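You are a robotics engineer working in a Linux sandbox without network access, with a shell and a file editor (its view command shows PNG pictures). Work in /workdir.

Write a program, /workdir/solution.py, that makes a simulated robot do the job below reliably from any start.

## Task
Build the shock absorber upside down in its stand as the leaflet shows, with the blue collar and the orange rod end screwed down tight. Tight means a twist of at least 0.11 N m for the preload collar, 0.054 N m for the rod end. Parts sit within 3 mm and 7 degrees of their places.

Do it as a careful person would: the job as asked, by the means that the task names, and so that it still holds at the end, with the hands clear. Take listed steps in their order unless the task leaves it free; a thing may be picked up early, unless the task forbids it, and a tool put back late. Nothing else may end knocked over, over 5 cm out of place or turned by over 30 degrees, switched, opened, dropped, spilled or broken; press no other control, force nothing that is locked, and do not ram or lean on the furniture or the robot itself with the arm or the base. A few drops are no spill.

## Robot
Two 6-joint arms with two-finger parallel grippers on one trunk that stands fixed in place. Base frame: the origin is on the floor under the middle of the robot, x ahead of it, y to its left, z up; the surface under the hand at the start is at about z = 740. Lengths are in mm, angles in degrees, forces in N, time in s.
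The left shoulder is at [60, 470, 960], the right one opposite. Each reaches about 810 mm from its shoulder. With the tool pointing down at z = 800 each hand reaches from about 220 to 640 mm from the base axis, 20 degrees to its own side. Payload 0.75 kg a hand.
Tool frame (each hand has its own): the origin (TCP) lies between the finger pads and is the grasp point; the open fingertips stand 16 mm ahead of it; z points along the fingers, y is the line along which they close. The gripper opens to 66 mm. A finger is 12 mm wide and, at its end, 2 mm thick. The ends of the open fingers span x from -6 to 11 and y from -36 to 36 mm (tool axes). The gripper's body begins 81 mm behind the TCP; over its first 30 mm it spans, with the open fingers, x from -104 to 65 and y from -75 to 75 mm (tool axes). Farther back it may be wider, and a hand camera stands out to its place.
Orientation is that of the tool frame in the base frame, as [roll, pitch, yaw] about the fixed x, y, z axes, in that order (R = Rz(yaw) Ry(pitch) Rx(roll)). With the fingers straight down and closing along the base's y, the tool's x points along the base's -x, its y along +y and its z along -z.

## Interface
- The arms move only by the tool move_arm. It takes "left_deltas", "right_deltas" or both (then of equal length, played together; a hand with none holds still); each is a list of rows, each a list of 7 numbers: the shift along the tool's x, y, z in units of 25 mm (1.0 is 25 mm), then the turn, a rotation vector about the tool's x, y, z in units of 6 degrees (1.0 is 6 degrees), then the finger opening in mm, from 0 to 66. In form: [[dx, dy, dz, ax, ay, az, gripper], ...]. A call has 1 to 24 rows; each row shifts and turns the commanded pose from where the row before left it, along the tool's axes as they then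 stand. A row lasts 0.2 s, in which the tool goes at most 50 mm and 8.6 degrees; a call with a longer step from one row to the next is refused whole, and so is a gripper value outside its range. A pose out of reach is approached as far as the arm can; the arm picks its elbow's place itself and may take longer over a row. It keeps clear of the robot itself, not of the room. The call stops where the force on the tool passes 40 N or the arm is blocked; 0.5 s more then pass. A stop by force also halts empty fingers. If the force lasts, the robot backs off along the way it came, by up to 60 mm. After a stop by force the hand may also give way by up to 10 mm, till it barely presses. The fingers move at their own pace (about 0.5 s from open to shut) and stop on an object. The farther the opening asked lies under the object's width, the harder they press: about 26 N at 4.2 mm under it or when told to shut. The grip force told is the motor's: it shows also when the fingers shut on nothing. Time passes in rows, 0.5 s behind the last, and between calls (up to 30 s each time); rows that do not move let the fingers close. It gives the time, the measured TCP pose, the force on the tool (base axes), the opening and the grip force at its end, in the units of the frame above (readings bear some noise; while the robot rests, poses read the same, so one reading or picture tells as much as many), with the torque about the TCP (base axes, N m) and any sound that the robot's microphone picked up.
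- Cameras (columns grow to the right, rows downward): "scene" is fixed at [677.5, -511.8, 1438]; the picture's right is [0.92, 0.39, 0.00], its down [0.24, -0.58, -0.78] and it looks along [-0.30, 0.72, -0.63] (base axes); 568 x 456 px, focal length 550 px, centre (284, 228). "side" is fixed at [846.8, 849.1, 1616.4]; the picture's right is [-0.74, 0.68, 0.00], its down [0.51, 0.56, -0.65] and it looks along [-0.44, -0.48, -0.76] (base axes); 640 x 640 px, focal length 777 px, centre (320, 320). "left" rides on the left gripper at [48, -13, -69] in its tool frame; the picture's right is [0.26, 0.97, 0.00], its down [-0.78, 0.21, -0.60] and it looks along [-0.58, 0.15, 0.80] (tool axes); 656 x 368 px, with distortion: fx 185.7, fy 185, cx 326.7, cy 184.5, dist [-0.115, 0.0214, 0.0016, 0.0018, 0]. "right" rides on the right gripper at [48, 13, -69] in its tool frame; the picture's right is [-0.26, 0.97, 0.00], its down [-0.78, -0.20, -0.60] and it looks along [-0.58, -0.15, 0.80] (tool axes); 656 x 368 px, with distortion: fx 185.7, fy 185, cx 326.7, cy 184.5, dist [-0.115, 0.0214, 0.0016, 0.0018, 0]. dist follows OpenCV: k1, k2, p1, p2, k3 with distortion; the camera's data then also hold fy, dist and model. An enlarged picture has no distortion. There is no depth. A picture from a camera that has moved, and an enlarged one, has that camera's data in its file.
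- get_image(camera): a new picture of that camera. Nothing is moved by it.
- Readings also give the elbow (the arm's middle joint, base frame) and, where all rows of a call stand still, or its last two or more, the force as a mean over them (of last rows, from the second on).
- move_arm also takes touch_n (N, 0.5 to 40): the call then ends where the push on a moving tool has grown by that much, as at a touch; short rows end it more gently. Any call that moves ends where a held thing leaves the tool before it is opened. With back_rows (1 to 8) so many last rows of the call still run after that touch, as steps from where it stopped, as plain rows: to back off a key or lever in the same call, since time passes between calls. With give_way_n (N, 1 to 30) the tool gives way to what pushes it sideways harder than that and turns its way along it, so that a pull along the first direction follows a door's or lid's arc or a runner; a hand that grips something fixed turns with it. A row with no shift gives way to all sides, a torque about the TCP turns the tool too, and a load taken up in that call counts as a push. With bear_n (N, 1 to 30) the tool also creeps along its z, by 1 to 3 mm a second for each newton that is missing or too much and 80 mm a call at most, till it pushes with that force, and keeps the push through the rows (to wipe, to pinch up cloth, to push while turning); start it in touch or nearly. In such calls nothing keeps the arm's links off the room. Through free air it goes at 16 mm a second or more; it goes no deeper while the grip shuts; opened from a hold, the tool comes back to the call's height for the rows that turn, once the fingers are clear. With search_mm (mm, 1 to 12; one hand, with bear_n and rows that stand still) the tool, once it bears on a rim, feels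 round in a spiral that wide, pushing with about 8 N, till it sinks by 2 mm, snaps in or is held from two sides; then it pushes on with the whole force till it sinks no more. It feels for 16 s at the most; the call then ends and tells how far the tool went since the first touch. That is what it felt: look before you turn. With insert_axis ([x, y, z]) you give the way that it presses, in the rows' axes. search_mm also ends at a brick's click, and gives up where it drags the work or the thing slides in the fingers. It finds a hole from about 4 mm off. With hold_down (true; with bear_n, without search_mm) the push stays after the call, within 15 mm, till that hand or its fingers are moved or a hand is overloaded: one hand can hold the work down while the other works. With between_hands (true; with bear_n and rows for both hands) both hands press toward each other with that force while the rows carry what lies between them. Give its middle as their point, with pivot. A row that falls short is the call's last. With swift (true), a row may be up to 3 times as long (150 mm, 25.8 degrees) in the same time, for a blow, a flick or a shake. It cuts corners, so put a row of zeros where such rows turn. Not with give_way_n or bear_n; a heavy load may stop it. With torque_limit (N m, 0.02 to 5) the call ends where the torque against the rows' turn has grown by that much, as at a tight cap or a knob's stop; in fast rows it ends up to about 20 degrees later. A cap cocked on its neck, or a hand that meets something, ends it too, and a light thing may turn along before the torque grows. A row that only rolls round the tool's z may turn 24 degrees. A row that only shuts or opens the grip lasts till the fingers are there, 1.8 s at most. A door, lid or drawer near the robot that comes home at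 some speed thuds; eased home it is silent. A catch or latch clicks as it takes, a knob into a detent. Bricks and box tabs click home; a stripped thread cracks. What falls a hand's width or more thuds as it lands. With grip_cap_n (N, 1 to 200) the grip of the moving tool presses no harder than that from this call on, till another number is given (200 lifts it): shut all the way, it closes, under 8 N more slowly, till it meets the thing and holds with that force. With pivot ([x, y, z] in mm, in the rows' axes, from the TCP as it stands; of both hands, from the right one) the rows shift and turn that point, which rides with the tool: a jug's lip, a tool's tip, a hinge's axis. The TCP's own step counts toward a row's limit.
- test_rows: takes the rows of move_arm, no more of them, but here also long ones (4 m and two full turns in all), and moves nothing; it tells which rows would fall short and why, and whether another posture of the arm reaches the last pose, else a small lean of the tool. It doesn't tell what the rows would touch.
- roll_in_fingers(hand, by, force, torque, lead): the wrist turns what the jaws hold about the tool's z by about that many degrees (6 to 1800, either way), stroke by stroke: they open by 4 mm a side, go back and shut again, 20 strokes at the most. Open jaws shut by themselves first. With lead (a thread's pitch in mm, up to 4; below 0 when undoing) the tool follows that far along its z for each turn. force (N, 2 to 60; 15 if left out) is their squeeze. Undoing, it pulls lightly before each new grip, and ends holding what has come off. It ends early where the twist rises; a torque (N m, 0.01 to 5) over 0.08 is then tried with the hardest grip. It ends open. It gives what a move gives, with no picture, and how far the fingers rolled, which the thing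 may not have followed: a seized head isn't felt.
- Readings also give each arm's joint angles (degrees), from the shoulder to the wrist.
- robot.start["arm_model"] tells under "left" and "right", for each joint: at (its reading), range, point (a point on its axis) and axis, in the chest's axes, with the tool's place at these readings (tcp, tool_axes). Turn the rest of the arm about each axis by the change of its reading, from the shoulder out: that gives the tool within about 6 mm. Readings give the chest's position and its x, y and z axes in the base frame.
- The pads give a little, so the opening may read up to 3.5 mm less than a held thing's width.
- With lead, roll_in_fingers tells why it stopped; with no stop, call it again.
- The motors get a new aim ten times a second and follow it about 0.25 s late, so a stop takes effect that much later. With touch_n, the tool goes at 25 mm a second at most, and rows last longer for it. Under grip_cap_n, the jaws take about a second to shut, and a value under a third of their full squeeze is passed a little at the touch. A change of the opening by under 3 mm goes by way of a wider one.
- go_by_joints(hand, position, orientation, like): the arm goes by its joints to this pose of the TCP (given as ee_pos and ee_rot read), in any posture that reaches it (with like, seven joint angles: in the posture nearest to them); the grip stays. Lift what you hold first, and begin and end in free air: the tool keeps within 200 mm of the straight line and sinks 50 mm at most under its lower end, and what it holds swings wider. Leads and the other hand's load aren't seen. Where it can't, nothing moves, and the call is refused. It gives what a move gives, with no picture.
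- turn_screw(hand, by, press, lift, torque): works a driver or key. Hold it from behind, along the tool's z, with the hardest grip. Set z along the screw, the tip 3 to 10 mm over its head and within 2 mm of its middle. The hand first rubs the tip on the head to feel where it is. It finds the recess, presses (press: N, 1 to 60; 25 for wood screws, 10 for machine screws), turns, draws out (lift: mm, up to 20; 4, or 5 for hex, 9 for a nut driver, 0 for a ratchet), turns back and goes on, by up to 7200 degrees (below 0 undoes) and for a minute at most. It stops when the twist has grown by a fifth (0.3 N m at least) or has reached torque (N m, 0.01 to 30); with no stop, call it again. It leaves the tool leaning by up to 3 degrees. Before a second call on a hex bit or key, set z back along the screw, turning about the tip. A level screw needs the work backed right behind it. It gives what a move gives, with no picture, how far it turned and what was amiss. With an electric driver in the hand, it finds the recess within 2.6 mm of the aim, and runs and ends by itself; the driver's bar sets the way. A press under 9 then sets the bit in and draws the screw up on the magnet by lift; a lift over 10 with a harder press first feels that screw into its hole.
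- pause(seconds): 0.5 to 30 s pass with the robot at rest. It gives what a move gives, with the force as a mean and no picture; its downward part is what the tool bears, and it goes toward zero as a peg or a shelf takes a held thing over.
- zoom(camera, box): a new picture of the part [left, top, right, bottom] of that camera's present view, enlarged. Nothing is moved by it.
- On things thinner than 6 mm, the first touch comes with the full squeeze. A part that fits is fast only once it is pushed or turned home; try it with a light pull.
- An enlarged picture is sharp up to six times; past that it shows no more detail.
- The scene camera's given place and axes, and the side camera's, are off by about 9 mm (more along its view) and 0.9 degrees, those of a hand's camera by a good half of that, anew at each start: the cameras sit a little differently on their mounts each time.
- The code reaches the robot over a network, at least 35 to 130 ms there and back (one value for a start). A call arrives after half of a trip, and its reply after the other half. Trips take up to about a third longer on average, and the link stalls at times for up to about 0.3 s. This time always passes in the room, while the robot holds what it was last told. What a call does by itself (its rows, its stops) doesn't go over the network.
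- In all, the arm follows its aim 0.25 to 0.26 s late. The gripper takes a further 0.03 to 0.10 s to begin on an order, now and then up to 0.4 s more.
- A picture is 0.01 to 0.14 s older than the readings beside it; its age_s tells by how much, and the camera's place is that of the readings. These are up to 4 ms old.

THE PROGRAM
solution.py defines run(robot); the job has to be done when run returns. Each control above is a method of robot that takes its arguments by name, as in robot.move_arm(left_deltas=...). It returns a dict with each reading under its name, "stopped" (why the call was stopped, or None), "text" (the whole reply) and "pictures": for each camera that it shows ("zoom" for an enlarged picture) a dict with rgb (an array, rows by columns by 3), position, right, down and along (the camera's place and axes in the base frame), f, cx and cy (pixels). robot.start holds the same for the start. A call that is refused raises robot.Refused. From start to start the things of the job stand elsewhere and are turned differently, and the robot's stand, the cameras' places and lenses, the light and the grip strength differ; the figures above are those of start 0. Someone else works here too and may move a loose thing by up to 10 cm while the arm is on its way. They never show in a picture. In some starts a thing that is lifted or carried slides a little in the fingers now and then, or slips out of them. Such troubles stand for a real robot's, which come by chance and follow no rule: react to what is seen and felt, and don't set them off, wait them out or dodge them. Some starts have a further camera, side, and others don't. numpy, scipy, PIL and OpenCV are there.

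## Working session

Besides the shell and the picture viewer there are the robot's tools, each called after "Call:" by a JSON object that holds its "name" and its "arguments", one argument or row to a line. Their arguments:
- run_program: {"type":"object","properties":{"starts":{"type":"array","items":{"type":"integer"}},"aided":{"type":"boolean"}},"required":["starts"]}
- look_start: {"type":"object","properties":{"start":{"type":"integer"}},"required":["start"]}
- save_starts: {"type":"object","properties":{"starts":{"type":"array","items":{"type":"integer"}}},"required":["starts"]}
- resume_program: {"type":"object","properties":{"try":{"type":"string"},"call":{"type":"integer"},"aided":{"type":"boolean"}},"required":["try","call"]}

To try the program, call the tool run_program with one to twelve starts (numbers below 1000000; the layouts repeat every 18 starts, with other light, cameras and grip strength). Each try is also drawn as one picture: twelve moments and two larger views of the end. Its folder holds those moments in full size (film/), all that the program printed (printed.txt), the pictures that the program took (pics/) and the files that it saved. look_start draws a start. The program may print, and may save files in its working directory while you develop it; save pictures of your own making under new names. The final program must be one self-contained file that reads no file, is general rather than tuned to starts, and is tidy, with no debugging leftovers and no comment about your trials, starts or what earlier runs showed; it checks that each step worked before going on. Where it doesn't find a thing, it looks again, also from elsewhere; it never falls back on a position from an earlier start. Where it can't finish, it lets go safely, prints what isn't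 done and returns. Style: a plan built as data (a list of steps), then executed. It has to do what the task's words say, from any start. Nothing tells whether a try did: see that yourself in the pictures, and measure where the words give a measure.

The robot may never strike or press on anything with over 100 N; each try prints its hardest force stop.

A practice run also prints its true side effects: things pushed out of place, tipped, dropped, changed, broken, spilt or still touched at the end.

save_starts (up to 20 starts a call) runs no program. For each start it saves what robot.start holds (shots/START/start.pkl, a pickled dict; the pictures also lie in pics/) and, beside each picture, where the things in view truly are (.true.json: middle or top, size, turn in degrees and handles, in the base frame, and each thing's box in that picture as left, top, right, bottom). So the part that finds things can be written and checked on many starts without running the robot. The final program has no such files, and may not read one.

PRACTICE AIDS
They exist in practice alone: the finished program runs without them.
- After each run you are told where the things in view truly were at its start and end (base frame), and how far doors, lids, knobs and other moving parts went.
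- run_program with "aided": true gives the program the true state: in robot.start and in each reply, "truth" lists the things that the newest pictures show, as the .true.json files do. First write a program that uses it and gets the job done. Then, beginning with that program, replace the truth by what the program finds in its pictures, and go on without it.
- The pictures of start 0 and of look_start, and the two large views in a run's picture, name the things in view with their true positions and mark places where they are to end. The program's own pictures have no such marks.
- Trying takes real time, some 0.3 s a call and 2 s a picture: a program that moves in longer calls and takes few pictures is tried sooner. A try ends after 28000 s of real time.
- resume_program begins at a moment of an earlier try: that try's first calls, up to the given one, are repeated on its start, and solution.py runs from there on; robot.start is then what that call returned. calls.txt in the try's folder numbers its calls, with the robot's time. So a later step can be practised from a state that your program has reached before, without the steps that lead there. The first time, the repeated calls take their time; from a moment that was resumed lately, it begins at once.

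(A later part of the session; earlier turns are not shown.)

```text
truly, at the end (base frame, mm): shock stand middle [439.0, 225.0, 755.0], turned -66.0 degrees; shock body middle [439.0, 225.0, 813.0], turned -69.0 degrees; bump stop middle [439.0, 225.0, 832.0], turned -52.0 degrees; coil spring middle [439.0, 225.0, 821.0], turned 121.0 degrees; spring seat middle [439.0, 225.0, 855.0], turned -133.0 degrees; preload collar middle [439.0, 225.0, 785.0], turned 172.0 degrees; rod end middle [439.0, 225.0, 875.0], turned 7.0 degrees; right tow shackle middle [428.0, -560.0, 827.0], turned to 0.0 degrees (shut 0.0, open 100.0); temperature dial middle [462.0, -502.0, 816.0], turned to 0.0 degrees (shut 0.0, open 240.0); leaflet middle [408.0, 565.0, 873.0], turned -93.0 degrees; sandpaper sheet middle [383.0, -496.0, 741.0], its own corners [[406.0, -444.0, 740.0], [327.0, -486.0, 740.0], [360.0, -548.0, 740.0], [439.0, -506.0, 740.0]], 100% lying open; soldering station middle [567.0, -499.0, 794.0], turned -90.0 degrees; left front truck wheel middle [304.0, -656.0, 793.0], turned to 0.0 degrees (shut 0.0, open 360.0); iron cord middle [534.0, -375.0, 748.0]
truly, parts that move: throttle lever slides from -22 (shut) to 22 (open) mm: -0 at the start, -0 to -0 on the way, -0 at the end; transmitter power switch turns from -12 (shut) to 12 (open) degrees: -12 at the start, -12 to -12 on the way, -12 at the end; steering wheel turns from -35 (shut) to 35 (open) degrees: -0 at the start, -0 to -0 on the way, -0 at the end; temperature dial turns from 0 (shut) to 240 (open) degrees: 0 at the start, 0 to 0 on the way, 0 at the end; right tow shackle turns from 0 (shut) to 100 (open) degrees: 0 at the start, 0 to 0 on the way, 0 at the end; left front truck wheel turns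 from 0 (shut) to 360 (open) degrees: 0 at the start, 0 to 0 on the way, 0 at the end; soldering station switch turns from -12 (shut) to 12 (open) degrees: -12 at the start, -12 to -12 on the way, -12 at the end
The shock absorber is built.

start 147: the program ran to its end; ended at 1128 s after 733 calls; force stops 0; side effects: none; picture: runs/036_start147/film.png
truly, at the start (base frame, mm): shock stand middle [375.0, 116.0, 755.0], turned 62.0 degrees; shock body middle [389.0, -75.0, 804.0], turned -80.0 degrees; bump stop middle [462.0, -5.0, 745.0], turned 61.0 degrees; coil spring middle [388.0, 14.0, 772.0], turned 71.0 degrees; spring seat middle [469.0, -85.0, 746.0], turned 104.0 degrees; preload collar middle [312.0, -206.0, 748.0], turned 169.0 degrees; rod end middle [252.0, 12.0, 753.0], turned 57.0 degrees; shock parts holder middle [366.0, -130.0, 751.0], turned -80.0 degrees; leaflet middle [360.0, 445.0, 873.0], turned -89.0 degrees; throttle lever middle [540.0, -221.0, 796.0], slid to -0.0 (shut -22.0, open 22.0); lamp board jig middle [535.0, -110.0, 749.0], turned -90.0 degrees; spare tailgate middle [543.0, 214.0, 745.0], turned -101.0 degrees; transmitter power switch middle [528.0, -258.0, 780.0], turned to -12.0 degrees (shut -12.0, open 12.0); roof hatch middle [543.0, 363.0, 744.0], turned -73.0 degrees; transmitter battery middle [563.0, -255.0, 786.0], turned -86.0 degrees; spare hood middle [561.0, 51.0, 744.0], turned -77.0 degrees
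truly, at the end (base frame, mm): shock stand middle [384.0, 109.0, 755.0], turned 54.0 degrees; shock body middle [384.0, 108.0, 813.0], turned 51.0 degrees; bump stop middle [384.0, 108.0, 832.0], turned -172.0 degrees; coil spring middle [384.0, 109.0, 821.0], turned 55.0 degrees; spring seat middle [384.0, 108.0, 855.0], turned 124.0 degrees; preload collar middle [384.0, 108.0, 785.0], turned 88.0 degrees; rod end middle [384.0, 108.0, 875.0], turned 172.0 degrees; leaflet middle [360.0, 445.0, 873.0], turned -89.0 degrees; temperature dial middle [412.0, -602.0, 816.0], turned to 0.0 degrees (shut 0.0, open 240.0); left tow shackle middle [322.0, -660.0, 827.0], turned to 0.0 degrees (shut 0.0, open 100.0); right tow shackle middle [378.0, -660.0, 827.0], turned to 0.0 degrees (shut 0.0, open 100.0); soldering station middle [517.0, -599.0, 794.0], turned -90.0 degrees; steering wheel middle [546.0, -305.0, 789.0], turned to -0.0 degrees (shut -35.0, open 35.0); iron cord middle [484.0, -475.0, 748.0]; sandpaper sheet middle [333.0, -596.0, 741.0], its own corners [[356.0, -544.0, 740.0], [277.0, -586.0, 740.0], [310.0, -648.0, 740.0], [389.0, -606.0, 740.0]], 100% lying open; transmitter power switch middle [528.0, -258.0, 780.0], turned to -12.0 degrees (shut -12.0, open 12.0)
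truly, parts that move: throttle lever slides from -22 (shut) to 22 (open) mm: -0 at the start, -0 to -0 on the way, -0 at the end; transmitter power switch turns from -12 (shut) to 12 (open) degrees: -12 at the start, -12 to -12 on the way, -12 at the end; steering wheel turns from -35 (shut) to 35 (open) degrees: -0 at the start, -0 to -0 on the way, -0 at the end; temperature dial turns from 0 (shut) to 240 (open) degrees: 0 at the start, 0 to 0 on the way, 0 at the end; left tow shackle turns from 0 (shut) to 100 (open) degrees: 0 at the start, 0 to 0 on the way, 0 at the end; right tow shackle turns from 0 (shut) to 100 (open) degrees: 0 at the start, 0 to 0 on the way, 0 at the end
The shock absorber is built.

start 180: the program ran to its end; ended at 988 s after 670 calls; force stops 0; side effects: none; picture: runs/036_start180/film.png
truly, at the start (base frame, mm): shock stand middle [352.0, 237.0, 755.0], turned 163.0 degrees; shock body middle [413.0, 45.0, 804.0], turned -90.0 degrees; bump stop middle [320.0, -178.0, 745.0], turned -29.0 degrees; coil spring middle [398.0, 115.0, 772.0], turned -135.0 degrees; spring seat middle [316.0, 12.0, 749.0], turned -116.0 degrees; preload collar middle [299.0, 150.0, 744.0], turned 94.0 degrees; rod end middle [458.0, -77.0, 753.0], turned 86.0 degrees; shock parts holder middle [381.0, -5.0, 751.0], turned -90.0 degrees; throttle lever middle [540.0, -71.0, 796.0], slid to -0.0 (shut -22.0, open 22.0); transmitter power switch middle [528.0, -108.0, 780.0], turned to -12.0 degrees (shut -12.0, open 12.0); steering wheel middle [546.0, -155.0, 789.0], turned to -0.0 degrees (shut -35.0, open 35.0); transmitter battery middle [563.0, -105.0, 786.0], turned -86.0 degrees; radio transmitter middle [557.0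, -114.0, 788.0], turned -86.0 degrees; lamp board jig middle [535.0, 40.0, 749.0], turned -90.0 degrees; spare hood middle [561.0, 200.0, 744.0], turned -77.0 degrees; spare tailgate middle [543.0, 364.0, 745.0], turned -101.0 degrees
truly, at the end (base frame, mm): shock stand middle [351.0, 238.0, 755.0], turned 160.0 degrees; shock body middle [352.0, 238.0, 813.0], turned -24.0 degrees; bump stop middle [351.0, 238.0, 832.0], turned 13.0 degrees; coil spring middle [352.0, 239.0, 821.0], turned -121.0 degrees; spring seat middle [352.0, 238.0, 855.0], turned -146.0 degrees; preload collar middle [352.0, 238.0, 785.0], turned 113.0 degrees; rod end middle [352.0, 238.0, 875.0], turned -174.0 degrees; temperature dial middle [412.0, -452.0, 816.0], turned to 0.0 degrees (shut 0.0, open 240.0); leaflet middle [343.0, 601.0, 873.0], turned -89.0 degrees; soldering station middle [517.0, -450.0, 794.0], turned -90.0 degrees; sandpaper sheet middle [333.0, -446.0, 741.0], its own corners [[356.0, -394.0, 740.0], [277.0, -436.0, 740.0], [310.0, -498.0, 740.0], [389.0, -456.0, 740.0]], 100% lying open; left front truck wheel middle [254.0, -606.0, 793.0], turned to 0.0 degrees (shut 0.0, open 360.0); iron cord middle [484.0, -325.0, 748.0]; right front truck wheel middle [446.0, -606.0, 793.0], turned to 0.0 degrees (shut 0.0, open 360.0); spare tailgate middle [543.0, 364.0, 745.0], turned -101.0 degrees; soldering iron middle [602.0, -265.0, 788.0], turned -90.0 degrees
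truly, parts that move: throttle lever slides from -22 (shut) to 22 (open) mm: -0 at the start, -0 to -0 on the way, -0 at the end; transmitter power switch turns from -12 (shut) to 12 (open) degrees: -12 at the start, -12 to -12 on the way, -12 at the end; steering wheel turns from -35 (shut) to 35 (open) degrees: -0 at the start, -0 to -0 on the way, -0 at the end; temperature dial turns from 0 (shut) to 240 (open) degrees: 0 at the start, 0 to 0 on the way, 0 at the end; soldering station switch turns from -12 (shut) to 12 (open) degrees: -12 at the start, -12 to -12 on the way, -12 at the end; left tow shackle turns from 0 (shut) to 100 (open) degrees: 0 at the start, 0 to 0 on the way, 0 at the end; right tow shackle turns from 0 (shut) to 100 (open) degrees: 0 at the start, 0 to 0 on the way, 0 at the end; left steering knuckle turns from -14 (shut) to 14 (open) degrees: 0 at the start, 0 to 0 on the way, 0 at the end
The shock absorber is built.

start 160: the program ran to its end; ended at 1217 s after 808 calls; force stops 0; side effects: none; picture: runs/036_start160/film.png
truly, at the start (base frame, mm): shock stand middle [381.0, 127.0, 755.0], turned 166.0 degrees; shock body middle [471.0, 0.0, 804.0], turned -86.0 degrees; bump stop middle [362.0, -57.0, 745.0], turned -129.0 degrees; coil spring middle [494.0, -101.0, 778.0], turned 42.0 degrees; spring seat middle [475.0, -198.0, 746.0], turned 152.0 degrees; preload collar middle [491.0, -285.0, 744.0], turned 36.0 degrees; rod end middle [335.0, -170.0, 753.0], turned -102.0 degrees; shock parts holder middle [443.0, -52.0, 751.0], turned -86.0 degrees; lamp board jig middle [585.0, -10.0, 749.0], turned -90.0 degrees; throttle lever middle [590.0, -121.0, 796.0], slid to -0.0 (shut -22.0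, open 22.0); transmitter power switch middle [578.0, -158.0, 780.0], turned to -12.0 degrees (shut -12.0, open 12.0)
truly, at the end (base frame, mm): shock stand middle [379.0, 128.0, 755.0], turned 162.0 degrees; shock body middle [379.0, 128.0, 813.0], turned -21.0 degrees; bump stop middle [379.0, 128.0, 832.0], turned -146.0 degrees; coil spring middle [379.0, 129.0, 821.0], turned 69.0 degrees; spring seat middle [379.0, 129.0, 855.0], turned 175.0 degrees; preload collar middle [379.0, 128.0, 785.0], turned -22.0 degrees; rod end middle [379.0, 128.0, 875.0], turned -5.0 degrees; leaflet middle [386.0, 475.0, 873.0], turned -92.0 degrees; right tow shackle middle [428.0, -560.0, 827.0], turned to 0.0 degrees (shut 0.0, open 100.0); temperature dial middle [462.0, -502.0, 816.0], turned to 0.0 degrees (shut 0.0, open 240.0); soldering station switch middle [444.0, -454.0, 762.0], turned to -12.0 degrees (shut -12.0, open 12.0); sandpaper sheet middle [383.0, -496.0, 741.0], its own corners [[406.0, -444.0, 740.0], [327.0, -486.0, 740.0], [360.0, -548.0, 740.0], [439.0, -506.0, 740.0]], 100% lying open; soldering station middle [567.0, -499.0, 794.0], turned -90.0 degrees; left front truck wheel middle [304.0, -656.0, 793.0], turned to 0.0 degrees (shut 0.0, open 360.0); iron cord middle [534.0, -375.0, 748.0]; right steering knuckle middle [470.0, -653.0, 795.0], turned to 0.0 degrees (shut -14.0, open 14.0)
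truly, parts that move: throttle lever slides from -22 (shut) to 22 (open) mm: -0 at the start, -0 to -0 on the way, -0 at the end; transmitter power switch turns from -12 (shut) to 12 (open) degrees: -12 at the start, -12 to -12 on the way, -12 at the end; temperature dial turns from 0 (shut) to 240 (open) degrees: 0 at the start, 0 to 0 on the way, 0 at the end; soldering station switch turns from -12 (shut) to 12 (open) degrees: -12 at the start, -12 to -12 on the way, -12 at the end; right tow shackle turns from 0 (shut) to 100 (open) degrees: 0 at the start, 0 to 0 on the way, 0 at the end; steering wheel turns from -35 (shut) to 35 (open) degrees: -0 at the start, -0 to -0 on the way, -0 at the end; left front truck wheel turns from 0 (shut) to 360 (open) degrees: 0 at the start, 0 to 0 on the way, 0 at the end; right steering knuckle turns from -14 (shut) to 14 (open) degrees: 0 at the start, 0 to 0 on the way, 0 at the end
The shock absorber is built.

start 174: the program ran to its end; ended at 841 s after 619 calls; force stops 0; side effects: none; picture: runs/036_start174/film.png
truly, at the start (base frame, mm): shock stand middle [455.0, 183.0, 755.0], turned -172.0 degrees; shock body middle [478.0, 29.0, 804.0], turned -91.0 degrees; bump stop middle [333.0, 49.0, 745.0], turned -152.0 degrees; coil spring middle [314.0, -24.0, 772.0], turned -140.0 degrees; spring seat middle [389.0, -69.0, 752.0], turned -27.0 degrees; preload collar middle [362.0, 112.0, 744.0], turned -65.0 degrees; rod end middle [508.0, 90.0, 753.0], turned 162.0 degrees; shock parts holder middle [446.0, -20.0, 751.0], turned -91.0 degrees; spare tailgate middle [593.0, 364.0, 745.0], turned -101.0 degrees; throttle lever middle [590.0, -71.0, 796.0], slid to -0.0 (shut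 -22.0, open 22.0); leaflet middle [392.0, 552.0, 873.0], turned -88.0 degrees; transmitter power switch middle [578.0, -108.0, 780.0], turned to -12.0 degrees (shut -12.0, open 12.0); spare hood middle [611.0, 200.0, 744.0], turned -77.0 degrees; steering wheel middle [596.0, -155.0, 789.0], turned to -0.0 degrees (shut -35.0, open 35.0); transmitter battery middle [613.0, -105.0, 786.0], turned -86.0 degrees; radio transmitter middle [607.0, -114.0, 788.0], turned -86.0 degrees
truly, at the end (base frame, mm): shock stand middle [457.0, 183.0, 755.0], turned 177.0 degrees; shock body middle [457.0, 183.0, 813.0], turned 174.0 degrees; bump stop middle [457.0, 183.0, 832.0], turned -134.0 degrees; coil spring middle [456.0, 183.0, 821.0], turned -127.0 degrees; spring seat middle [457.0, 183.0, 855.0], turned -38.0 degrees; preload collar middle [457.0, 183.0, 785.0], turned -89.0 degrees; rod end middle [457.0, 183.0, 875.0], turned -171.0 degrees; leaflet middle [392.0, 552.0, 873.0], turned -88.0 degrees; temperature dial middle [462.0, -452.0, 816.0], turned to 0.0 degrees (shut 0.0, open 240.0); soldering station switch middle [444.0, -404.0, 762.0], turned to -12.0 degrees (shut -12.0, open 12.0); sandpaper sheet middle [383.0, -446.0, 741.0], its own corners [[406.0, -394.0, 740.0], [327.0, -436.0, 740.0], [360.0, -498.0, 740.0], [439.0, -456.0, 740.0]], 100% lying open; left front truck wheel middle [304.0, -606.0, 793.0], turned to 0.0 degrees (shut 0.0, open 360.0); soldering station middle [567.0, -450.0, 794.0], turned -90.0 degrees; right front truck wheel middle [496.0, -606.0, 793.0], turned to 0.0 degrees (shut 0.0, open 360.0); iron cord middle [534.0, -325.0, 748.0]
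truly, parts that move: throttle lever slides from -22 (shut) to 22 (open) mm: -0 at the start, -0 to -0 on the way, -0 at the end; transmitter power switch turns from -12 (shut) to 12 (open) degrees: -12 at the start, -12 to -12 on the way, -12 at the end; steering wheel turns from -35 (shut) to 35 (open) degrees: -0 at the start, -0 to -0 on the way, -0 at the end; temperature dial turns from 0 (shut) to 240 (open) degrees: 0 at the start, 0 to 0 on the way, 0 at the end; left tow shackle turns from 0 (shut) to 100 (open) degrees: 0 at the start, 0 to 0 on the way, 0 at the end; soldering station switch turns from -12 (shut) to 12 (open) degrees: -12 at the start, -12 to -12 on the way, -12 at the end; left front truck wheel turns from 0 (shut) to 360 (open) degrees: 0 at the start, 0 to 0 on the way, 0 at the end; right front truck wheel turns from 0 (shut) to 360 (open) degrees: 0 at the start, 0 to 0 on the way, 0 at the end
The shock absorber is built.

start 189: the program ran to its end; ended at 1212 s after 721 calls; force stops 0; side effects: none; picture: runs/036_start189/film.png
truly, at the start (base frame, mm): shock stand middle [502.0, 119.0, 755.0], turned 50.0 degrees; shock body middle [533.0, 1.0, 804.0], turned -93.0 degrees; bump stop middle [444.0, -51.0, 751.0], turned -149.0 degrees; coil spring middle [367.0, -3.0, 772.0], turned 68.0 degrees; spring seat middle [547.0, -181.0, 746.0], turned 172.0 degrees; preload collar middle [478.0, -154.0, 744.0], turned 76.0 degrees; rod end middle [517.0, -80.0, 759.0], turned -102.0 degrees; shock parts holder middle [499.0, -48.0, 751.0], turned -93.0 degrees; transmitter power switch middle [628.0, -158.0, 780.0], turned to -12.0 degrees (shut -12.0, open 12.0); steering wheel middle [646.0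, -205.0, 789.0], turned to -0.0 degrees (shut -35.0, open 35.0); throttle lever middle [640.0, -121.0, 796.0], slid to -0.0 (shut -22.0, open 22.0); transmitter battery middle [663.0, -155.0, 786.0], turned -86.0 degrees; radio transmitter middle [657.0, -164.0, 788.0], turned -86.0 degrees; iron cord middle [584.0, -375.0, 748.0]; soldering station switch middle [494.0, -454.0, 762.0], turned to -12.0 degrees (shut -12.0, open 12.0); soldering iron middle [702.0, -315.0, 788.0], turned -90.0 degrees
truly, at the end (base frame, mm): shock stand middle [506.0, 116.0, 755.0], turned 43.0 degrees; shock body middle [506.0, 116.0, 813.0], turned -140.0 degrees; bump stop middle [506.0, 117.0, 832.0], turned -171.0 degrees; coil spring middle [506.0, 116.0, 821.0], turned 87.0 degrees; spring seat middle [506.0, 116.0, 855.0], turned 136.0 degrees; preload collar middle [506.0, 116.0, 785.0], turned -44.0 degrees; rod end middle [506.0, 116.0, 875.0], turned -125.0 degrees; leaflet middle [449.0, 504.0, 873.0], turned -96.0 degrees; temperature dial middle [512.0, -502.0, 816.0], turned to 0.0 degrees (shut 0.0, open 240.0); soldering station switch middle [494.0, -454.0, 762.0], turned to -12.0 degrees (shut -12.0, open 12.0); sandpaper sheet middle [433.0, -496.0, 741.0], its own corners [[456.0, -444.0, 740.0], [377.0, -486.0, 740.0], [410.0, -548.0, 740.0], [489.0, -506.0, 740.0]], 100% lying open; left front truck wheel middle [354.0, -656.0, 793.0], turned to 0.0 degrees (shut 0.0, open 360.0); soldering station middle [617.0, -500.0, 794.0], turned -90.0 degrees
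truly, parts that move: transmitter power switch turns from -12 (shut) to 12 (open) degrees: -12 at the start, -12 to -12 on the way, -12 at the end; steering wheel turns from -35 (shut) to 35 (open) degrees: -0 at the start, -0 to -0 on the way, -0 at the end; throttle lever slides from -22 (shut) to 22 (open) mm: -0 at the start, -0 to -0 on the way, -0 at the end; soldering station switch turns from -12 (shut) to 12 (open) degrees: -12 at the start, -12 to -12 on the way, -12 at the end; left tow shackle turns from 0 (shut) to 100 (open) degrees: 0 at the start, 0 to 0 on the way, 0 at the end; temperature dial turns from 0 (shut) to 240 (open) degrees: 0 at the start, 0 to 0 on the way, 0 at the end; right tow shackle turns from 0 (shut) to 100 (open) degrees: 0 at the start, 0 to 0 on the way, 0 at the end; left steering knuckle turns from -14 (shut) to 14 (open) degrees: 0 at the start, 0 to 0 on the way, 0 at the end
The shock absorber is built.

start 191: the program ran to its end; ended at 1587 s after 858 calls; force stops 0; side effects: none; picture: runs/036_start191/film.png
truly, at the start (base frame, mm): shock stand middle [363.0, 130.0, 755.0], turned -123.0 degrees; shock body middle [483.0, -77.0, 804.0], turned -94.0 degrees; bump stop middle [453.0, 190.0, 745.0], turned -49.0 degrees; coil spring middle [491.0, 0.0, 752.0], turned 175.0 degrees; spring seat middle [315.0, -82.0, 746.0], turned 4.0 degrees; preload collar middle [501.0, -205.0, 750.0], turned 99.0 degrees; rod end middle [444.0, -109.0, 759.0], turned 90.0 degrees; shock parts holder middle [448.0, -125.0, 751.0], turned -94.0 degrees; leaflet middle [407.0, 448.0, 873.0], turned -96.0 degrees; spare tailgate middle [593.0, 264.0, 745.0], turned -101.0 degrees; spare hood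 middle [611.0, 100.0, 744.0], turned -77.0 degrees; throttle lever middle [590.0, -171.0, 796.0], slid to -0.0 (shut -22.0, open 22.0); lamp board jig middle [585.0, -60.0, 749.0], turned -90.0 degrees; transmitter power switch middle [578.0, -208.0, 780.0], turned to -12.0 degrees (shut -12.0, open 12.0); roof hatch middle [593.0, 413.0, 744.0], turned -73.0 degrees; transmitter battery middle [613.0, -205.0, 786.0], turned -86.0 degrees
truly, at the end (base frame, mm): shock stand middle [371.0, 124.0, 755.0], turned -131.0 degrees; shock body middle [371.0, 124.0, 813.0], turned -134.0 degrees; bump stop middle [371.0, 124.0, 832.0], turned -65.0 degrees; coil spring middle [371.0, 124.0, 821.0], turned -103.0 degrees; spring seat middle [371.0, 124.0, 855.0], turned 64.0 degrees; preload collar middle [371.0, 124.0, 785.0], turned 75.0 degrees; rod end middle [371.0, 124.0, 875.0], turned 167.0 degrees; leaflet middle [407.0, 448.0, 873.0], turned -96.0 degrees; left tow shackle middle [372.0, -610.0, 827.0], turned to 0.0 degrees (shut 0.0, open 100.0); temperature dial middle [462.0, -552.0, 816.0], turned to 0.0 degrees (shut 0.0, open 240.0); right tow shackle middle [428.0, -610.0, 827.0], turned to 0.0 degrees (shut 0.0, open 100.0); sandpaper sheet middle [383.0, -546.0, 741.0], its own corners [[406.0, -494.0, 740.0], [327.0, -536.0, 740.0], [360.0, -598.0, 740.0], [439.0, -556.0, 740.0]], 100% lying open; soldering station middle [567.0, -550.0, 794.0], turned -90.0 degrees; tie rod middle [388.0, -673.0, 806.0], slid to 0.0 (shut -8.0, open 8.0); iron cord middle [534.0, -425.0, 748.0]; left steering knuckle middle [330.0, -703.0, 795.0], turned to 0.0 degrees (shut -14.0, open 14.0)
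truly, parts that move: throttle lever slides from -22 (shut) to 22 (open) mm: -0 at the start, -0 to -0 on the way, -0 at the end; transmitter power switch turns from -12 (shut) to 12 (open) degrees: -12 at the start, -12 to -12 on the way, -12 at the end; steering wheel turns from -35 (shut) to 35 (open) degrees: -0 at the start, -0 to -0 on the way, -0 at the end; left tow shackle turns from 0 (shut) to 100 (open) degrees: 0 at the start, 0 to 0 on the way, 0 at the end; temperature dial turns from 0 (shut) to 240 (open) degrees: 0 at the start, 0 to 0 on the way, 0 at the end; right tow shackle turns from 0 (shut) to 100 (open) degrees: 0 at the start, 0 to 0 on the way, 0 at the end; tie rod slides from -8 (shut) to 8 (open) mm: 0 at the start, 0 to 0 on the way, 0 at the end; left steering knuckle turns from -14 (shut) to 14 (open) degrees: 0 at the start, 0 to 0 on the way, 0 at the end
put the coil spring on: the fingers do not get down to the coil spring
put the coil spring on: the coil spring does not stay put
put the coil spring on: the coil spring has moved
The shock absorber is built.

start 193: the program ran to its end; ended at 1256 s after 781 calls; force stops 0; side effects: none; picture: runs/036_start193/film.png
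truly, at the start (base frame, mm): shock stand middle [465.0, 11.0, 755.0], turned 103.0 degrees; shock body middle [473.0, -102.0, 804.0], turned -90.0 degrees; bump stop middle [449.0, -313.0, 745.0], turned 44.0 degrees; coil spring middle [378.0, 60.0, 772.0], turned -139.0 degrees; spring seat middle [500.0, -318.0, 746.0], turned -4.0 degrees; preload collar middle [322.0, -131.0, 744.0], turned -127.0 degrees; rod end middle [331.0, 1.0, 753.0], turned 168.0 degrees; steering wheel middle [596.0, -305.0, 789.0], turned to -0.0 degrees (shut -35.0, open 35.0); transmitter power switch middle [578.0, -258.0, 780.0], turned to -12.0 degrees (shut -12.0, open 12.0); soldering iron middle [652.0, -415.0, 788.0], turned -90.0 degrees; iron cord middle [534.0, -475.0, 748.0]; temperature dial middle [462.0, -602.0, 816.0], turned to 0.0 degrees (shut 0.0, open 240.0); soldering station middle [567.0, -599.0, 794.0], turned -90.0 degrees; soldering station switch middle [444.0, -554.0, 762.0], turned to -12.0 degrees (shut -12.0, open 12.0); throttle lever middle [590.0, -221.0, 796.0], slid to -0.0 (shut -22.0, open 22.0); transmitter battery middle [613.0, -255.0, 786.0], turned -86.0 degrees
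truly, at the end (base frame, mm): shock stand middle [452.0, 32.0, 755.0], turned 89.0 degrees; shock body middle [452.0, 32.0, 813.0], turned -95.0 degrees; bump stop middle [452.0, 32.0, 832.0], turned -107.0 degrees; coil spring middle [453.0, 32.0, 821.0], turned -122.0 degrees; spring seat middle [453.0, 32.0, 855.0], turned 148.0 degrees; preload collar middle [452.0, 32.0, 785.0], turned -123.0 degrees; rod end middle [452.0, 32.0, 875.0], turned 26.0 degrees; leaflet middle [400.0, 423.0, 873.0], turned -86.0 degrees; temperature dial middle [462.0, -602.0, 816.0], turned to 0.0 degrees (shut 0.0, open 240.0); left tow shackle middle [372.0, -660.0, 827.0], turned to 0.0 degrees (shut 0.0, open 100.0); soldering station switch middle [444.0, -554.0, 762.0], turned to -12.0 degrees (shut -12.0, open 12.0); right tow shackle middle [428.0, -660.0, 827.0], turned to 0.0 degrees (shut 0.0, open 100.0); soldering station middle [567.0, -599.0, 794.0], turned -90.0 degrees; sandpaper sheet middle [383.0, -596.0, 741.0], its own corners [[406.0, -544.0, 740.0], [327.0, -586.0, 740.0], [360.0, -648.0, 740.0], [439.0, -606.0, 740.0]], 100% lying open; iron cord middle [534.0, -475.0, 748.0]; steering wheel middle [596.0, -305.0, 789.0], turned to -0.0 degrees (shut -35.0, open 35.0)
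truly, parts that move: steering wheel turns from -35 (shut) to 35 (open) degrees: -0 at the start, -0 to -0 on the way, -0 at the end; transmitter power switch turns from -12 (shut) to 12 (open) degrees: -12 at the start, -12 to -12 on the way, -12 at the end; temperature dial turns from 0 (shut) to 240 (open) degrees: 0 at the start, 0 to 0 on the way, 0 at the end; soldering station switch turns from -12 (shut) to 12 (open) degrees: -12 at the start, -12 to -12 on the way, -12 at the end; throttle lever slides from -22 (shut) to 22 (open) mm: -0 at the start, -0 to -0 on the way, -0 at the end; left tow shackle turns from 0 (shut) to 100 (open) degrees: 0 at the start, 0 to 0 on the way, 0 at the end; right tow shackle turns from 0 (shut) to 100 (open) degrees: 0 at the start, 0 to 0 on the way, 0 at the end
The shock absorber is built.

start 194: the program ran to its end; ended at 1237 s after 777 calls; force stops 0; side effects: none; picture: runs/036_start194/film.png
truly, at the start (base frame, mm): shock stand middle [341.0, 84.0, 755.0], turned -82.0 degrees; shock body middle [403.0, -114.0, 804.0], turned -94.0 degrees; bump stop middle [263.0, 14.0, 745.0], turned 31.0 degrees; coil spring middle [412.0, -329.0, 772.0], turned -99.0 degrees; spring seat middle [350.0, -57.0, 746.0], turned -142.0 degrees; preload collar middle [251.0, -195.0, 744.0], turned -1.0 degrees; rod end middle [450.0, -20.0, 753.0], turned 143.0 degrees; shock parts holder middle [367.0, -162.0, 751.0], turned -94.0 degrees; leaflet middle [366.0, 366.0, 873.0], turned -91.0 degrees; spare tailgate middle [543.0, 214.0, 745.0], turned -101.0 degrees; throttle lever middle [540.0, -221.0, 796.0], slid to -0.0 (shut -22.0, open 22.0); lamp board jig middle [535.0, -110.0, 749.0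], turned -90.0 degrees; spare hood middle [561.0, 51.0, 744.0], turned -77.0 degrees; transmitter power switch middle [528.0, -258.0, 780.0], turned to -12.0 degrees (shut -12.0, open 12.0); transmitter battery middle [563.0, -255.0, 786.0], turned -86.0 degrees; roof hatch middle [543.0, 363.0, 744.0], turned -73.0 degrees
truly, at the end (base frame, mm): shock stand middle [333.0, 52.0, 755.0], turned -84.0 degrees; shock body middle [333.0, 52.0, 813.0], turned 93.0 degrees; bump stop middle [333.0, 52.0, 832.0], turned -71.0 degrees; coil spring middle [334.0, 52.0, 821.0], turned -103.0 degrees; spring seat middle [333.0, 52.0, 855.0], turned -96.0 degrees; preload collar middle [333.0, 52.0, 785.0], turned -87.0 degrees; rod end middle [333.0, 52.0, 875.0], turned -41.0 degrees; leaflet middle [366.0, 366.0, 873.0], turned -91.0 degrees; temperature dial middle [412.0, -602.0, 816.0], turned to 0.0 degrees (shut 0.0, open 240.0); left tow shackle middle [322.0, -660.0, 827.0], turned to 0.0 degrees (shut 0.0, open 100.0); soldering station switch middle [394.0, -554.0, 762.0], turned to -12.0 degrees (shut -12.0, open 12.0); right tow shackle middle [378.0, -660.0, 827.0], turned to 0.0 degrees (shut 0.0, open 100.0); soldering station middle [517.0, -599.0, 794.0], turned -90.0 degrees; steering wheel middle [546.0, -305.0, 789.0], turned to -0.0 degrees (shut -35.0, open 35.0); iron cord middle [484.0, -475.0, 748.0]; sandpaper sheet middle [333.0, -596.0, 741.0], its own corners [[356.0, -544.0, 740.0], [277.0, -586.0, 740.0], [310.0, -648.0, 740.0], [389.0, -606.0, 740.0]], 100% lying open
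truly, parts that move: throttle lever slides from -22 (shut) to 22 (open) mm: -0 at the start, -0 to -0 on the way, -0 at the end; transmitter power switch turns from -12 (shut) to 12 (open) degrees: -12 at the start, -12 to -12 on the way, -12 at the end; steering wheel turns from -35 (shut) to 35 (open) degrees: -0 at the start, -0 to -0 on the way, -0 at the end; temperature dial turns from 0 (shut) to 240 (open) degrees: 0 at the start, 0 to 0 on the way, 0 at the end; soldering station switch turns from -12 (shut) to 12 (open) degrees: -12 at the start, -12 to -12 on the way, -12 at the end; left tow shackle turns from 0 (shut) to 100 (open) degrees: 0 at the start, 0 to 0 on the way, 0 at the end; right tow shackle turns from 0 (shut) to 100 (open) degrees: 0 at the start, 0 to 0 on the way, 0 at the end
The shock absorber is built.
```

```bash
cd /workdir/dev; export OMP_NUM_THREADS=1 OPENBLAS_NUM_THREADS=1; python sum.py 036 | cut -c1-260; python tw3.py c 036; cat tw3.py
```

```text
== 108 L0 real 2027 grip 21 0.] [' [-1.8  0.3 -0.   1.9 -1.   1.8] [ 0.3 -1.5  3.2 -0.5 -0.4 -0.4]']
    preload collar short by -1.0 785.0 stand 153.0 gap 30.4 -158:-0.02/-1 -152:0.14/5 -144:0.24/5 -141:0.29/6
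    rod end short by 0.0 98:0.00/5 105:0.03/8 114:0.04/10 121:0.08/8 129:0.08/11 137:0.11/8 140:0.14/8 143:0.14/6 145:0.29/5
== 116 L8 real 2054 grip 22 0.] [' [-1.1 -0.4  1.1  4.7 -0.9 -2.1] [-0.4  0.4 -0.6  2.1 -0.5  0.8]']
    preload collar short by 0.0 27:0.10/10 35:0.20/10 38:0.17/10 41:0.20/10 44:0.17/9 47:0.24/10 49:0.27/10 52:0.30/8 55:0.30/8
    rod end short by 0.0 90:-0.03/11 98:0.03/11 105:0.05/9 114:0.01/9 121:0.04/9 129:0.06/9 137:0.07/11 144:0.22/10 147:0.35/9
    MOVED spring seat 448 [323.0, -188.0, 746.0] -> 449 [294.0, -233.0, 746.0] 0
== 147 L3 real 2003 grip 22 0.] [' [ 1.5 -1.   1.7 -4.  -0.6  0.1] [ 0.6  0.3 -0.3 -1.1 -0.1 -2.8]']
    preload collar short by 0.0 785.0 stand 55.0 gap 30.4 -103:0.03/0 -96:0.08/7 -88:0.21/5 -86:0.19/10
    rod end short by -1.0 96:0.02/9 104:0.00/10 112:0.02/9 119:0.01/10 127:0.07/9 135:0.15/10 138:0.10/9 141:0.06/7 148:0.28/8
== 160 L16 real 2007 grip 25 0.] [' [-1.2  0.   0.3  3.8 -0.3  0.6] [-0.7  0.1 -0.5  2.7 -0.6 -5.5]']
    preload collar short by -1.0 stand 164.0 gap 30.4 -142:-0.02/0 -135:0.07/6 -128:0.20/5 -125:0.25/5 -122:0.24/7
    rod end short by -1.0 110:0.03/8 118:0.03/8 126:0.11/8 129:0.10/10 132:0.09/6 135:0.11/6 138:0.09/8 140:0.19/6 142:0.31/8
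== 163 L1 real 1975 grip 22 0.] [' [-1.1  0.1  0.3  4.   2.8  3.4] [-0.3 -0.4  0.6  1.9  2.   0.7]']
    preload collar short by 1.0 785.0 stand 164.0 gap 30.7 -155:0.01/-0 -148:0.07/8 -141:0.28/6 -138:0.26/7
    rod end short by -1.0 59:0.09/4 62:0.10/12 65:0.12/4 68:0.12/9 71:0.11/9 74:0.14/9 77:0.09/8 80:0.17/8 82:0.24/11
== 174 L12 real 1545 grip 26 0.] [' [ 1.2 -0.3  0.4 -2.3  1.4 -0.1] [ 1.8  0.9 -0.7 -4.1 -0.4  1.6]']
    preload collar short by -1.0 stand -180.0 gap 30.2 -154:-0.02/1 -148:0.17/4 -145:0.15/4 -143:0.21/8 -140:0.32/9
    rod end short by -1.0 113:0.10/8 116:0.09/7 119:0.12/9 122:0.11/8 125:0.14/6 128:0.12/7 131:0.12/6 134:0.14/5 136:0.27/10
== 179 L17 real 1853 grip 22 ] [' [-0.  -0.2  0.3 -1.5 -4.   0.7] [-0.1 -0.2  0.3 -1.4 -1.  -3.1]']
    preload collar short by -1.0 -168.0 gap 30.3 -122:-0.02/-2 -116:0.11/4 -108:0.18/5 -105:0.18/10 -103:0.32/9 -100:0.36/6
    rod end short by -1.0 -53:0.08/8 -45:0.05/6 -38:0.06/7 -29:0.07/5 -22:0.14/11 -18:0.09/11 -16:0.09/11 -14:0.26/8 -11:0.25/9
== 180 L0 real 1737 grip 23 0.] [' [-1.2 -0.2  0.6  2.1 -1.3  1.9] [-0.2 -0.1  1.2 -0.  -0.1 -1.4]']
    preload collar short by 0.0 -19:0.02/13 -11:0.08/15 -4:0.11/14 4:0.16/13 7:0.21/14 10:0.19/13 13:0.22/14 15:0.31/11 18:0.38/11
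    rod end short by -1.0 105:0.01/6 113:0.03/7 121:0.02/6 129:0.09/5 132:0.12/4 134:0.06/6 137:0.09/6 140:0.24/6 142:0.31/4
== 189 L9 real 1974 grip 34 0.] [' [ 0.2 -0.2  0.4 -0.2  1.3 -1. ] [ 0.1 -0.  -0.2 -0.4  1.4 -3.2]']
    preload collar short by 0.0 -58:0.12/14 -50:0.17/15 -47:0.17/18 -44:0.18/15 -41:0.20/15 -39:0.21/14 -35:0.24/14 -33:0.28/12 -31:0.44/16
    rod end short by -1.0 57:0.06/9 65:0.04/12 72:0.12/5 75:0.12/9 78:0.11/4 81:0.12/14 84:0.16/10 87:0.19/9 89:0.29/10
    MOVED bump stop 295 [444.0, -52.0, 751.0] -> 296 [502.0, -18.0, 751.0] 0
== 191 L11 real 2561 grip 34 0.] [' [-0.1  0.4 -0.4 -0.4 -1.4 -0.4] [ 2.1  0.4 -0.3 -6.7 -1.2  1.3]']
    435 TROUBLE put the coil spring on: the fingers do not get down to the coil spring
    461 TROUBLE put the coil spring on: the coil spring does not stay put
    512 TROUBLE put the coil spring on: the coil spring has moved
    preload collar short by -1.0 z 785.0 stand -128.0 gap 30.0 -91:0.02/-1 -84:0.07/5 -77:0.34/8
    rod end short by 0.0 107:0.02/6 115:0.05/8 123:0.03/6 130:0.12/4 134:0.09/4 141:0.17/7 145:0.14/8 147:0.24/7 149:0.38/8
== 193 L13 real 2060 grip 34 ] [' [ 0.4 -0.4  0.4 -2.8 -2.  -0.8] [-0.4 -0.3  0.6 -1.2  1.2 -0.4]']
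    preload collar short by 0.0 z 785.0 stand 94.0 gap 30.4 -154:-0.02/0 -149:0.28/8 -147:0.34/10
    rod end short by -1.0 82:0.06/6 90:0.09/7 93:0.15/4 96:0.11/8 99:0.11/2 102:0.11/7 105:0.13/10 107:0.22/11 110:0.28/7
    MOVED bump stop 331 [449.0, -313.0, 745.0] -> 332 [377.0, -277.0, 746.0] 2
== 194 L14 real 2084 grip 24 ] [' [ 0.5  0.1  0.3  0.9 -0.1 -0.7] [ 0.5  0.1  0.1  0.4 -3.  -1.1]']
    preload collar short by -1.0 -76:0.03/8 -69:0.05/9 -61:0.09/8 -53:0.15/8 -50:0.20/10 -47:0.17/10 -44:0.19/10 -42:0.29/8 -39:0.32/9
    rod end short by -1.0 z 875.0 stand -83.0 gap 7.1 -19:-0.00/-1 -13:0.19/8 -10:0.30/4
20 036_start108 short 0 tilt 3 side 4 drop [1, 0, 1, 6, 3, 7, 4, 1] stand 3mm -11 dist 371 -144:0.24/5 -141:0.29/6
21 036_start116 short -1 tilt 5 side 2 drop [1, 2, 2, 2] stand 3mm -3 dist 451 52:0.30/8 55:0.30/8
21 036_start147 short 0 tilt 4 side 7 drop [1, 2, 1, 1, 5, 3] stand 11mm -9 dist 485 -88:0.21/5 -86:0.19/10
21 036_start179 short 0 tilt 2 side 2 drop [1, 2, 1, 2, 5, 2] stand 3mm -5 dist 407 -103:0.32/9 -100:0.36/6
21 036_start163 short 0 tilt 5 side 5 drop [3, 2, 1, 4, 2, 2] stand 1mm -4 dist 568 -141:0.28/6 -138:0.26/7
22 036_start180 short 0 tilt 2 side 3 drop [1, 1, 0, 2] stand 1mm -3 dist 372 15:0.31/11 18:0.38/11
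23 036_start194 short 0 tilt 2 side 3 drop [3, 1, 1, 1, 4, 1] stand 0mm -1 dist 499 -42:0.29/8 -39:0.32/9
24 036_start160 short -1 tilt 3 side 5 drop [2, 1, 1, 5, 4, 3, 1] stand 1mm -3 dist 468 -125:0.25/5 -122:0.24/7
25 036_start174 short -1 tilt 4 side 4 drop [1, 1, 1, 4, 1] stand 2mm -9 dist 490 -143:0.21/8 -140:0.32/9
33 036_start189 short 0 tilt 6 side 3 drop [1, 1, 4, 1] stand 4mm -7 dist 569 -33:0.28/12 -31:0.44/16
33 036_start191 short -1 tilt 2 side 7 drop [1, 1, 0, 1, 6, 4, 1] stand 10mm -6 dist 465 -84:0.07/5 -77:0.34/8
33 036_start193 short 0 tilt 4 side 6 drop [1, 1, 1, 6, 1] stand 7mm -11 dist 587 -149:0.28/8 -147:0.34/10
from lib import *
rows=[]
for d in sorted(sum([glob.glob(f'/workdir/runs/{b}_*') for b in sys.argv[2:]],[])):
    try: tr=open(d+'/trace.txt').read().split('\n');L=pickle.load(open(d+'/log.pkl','rb'))
    except Exception: continue
    if any('FAKE FLIP' in l for l in tr): continue
    n={'c':'preload collar','r':'rod end'}[sys.argv[1]]
    i=[k for k,l in enumerate(tr) if 'leave '+n in l]
    if not i: continue
    j=[l for l in tr[i[-1]:] if 'wind True' in l]
    if not j: continue
    ref=float(tr[i[-1]].split('rel ')[1].split()[0]);c0=int(tr[i[-1]][:4]);c1=int(j[0][:4])
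    g=[int(l[:4]) for l in tr[i[-1]:] if 'grip left 0' in l and int(l[:4])<c1]
    drop=[];tilt=0;side=0
    for a,b in zip(g,g[1:]+[c1+1]):
        R=[L[c][2] for c in range(a,b) if 'left_ee_pos' in L[c][2] and L[c][2]['left_grasp_force']>5]
        p=np.array([r['left_ee_pos'] for r in R]);drop.append(round(p[0,2]-p[:,2].min()));side=max(side,norm(p[:,:2]-p[0,:2]).max())
        tilt=max([tilt]+[t['tilt'] for r in R for t in r['truth'] if t['name']=='shock body'])
    T0,T=truth_at(L,c0),truth_at(L,c1+3)
    rows.append((L[g[0]][2]['left_grasp_force'],f"{d[-12:]} short {wrap(T[n]['yaw']-T['shock body']['yaw']-ref):.0f} tilt {tilt} side {side:.0f} drop {drop} stand {norm(np.array(T['shock stand']['centre'])-T0['shock stand']['centre']):.0f}mm {wrap(T['shock stand']['yaw']-T0['shock stand']['yaw']):.0f} dist {norm(np.array(T['shock stand']['centre'][:2])-[60,470]):.0f} "+' '.join(j[0].split()[-2:])))
for g,s in sorted(rows): print(f'{g:.0f}',s)
```

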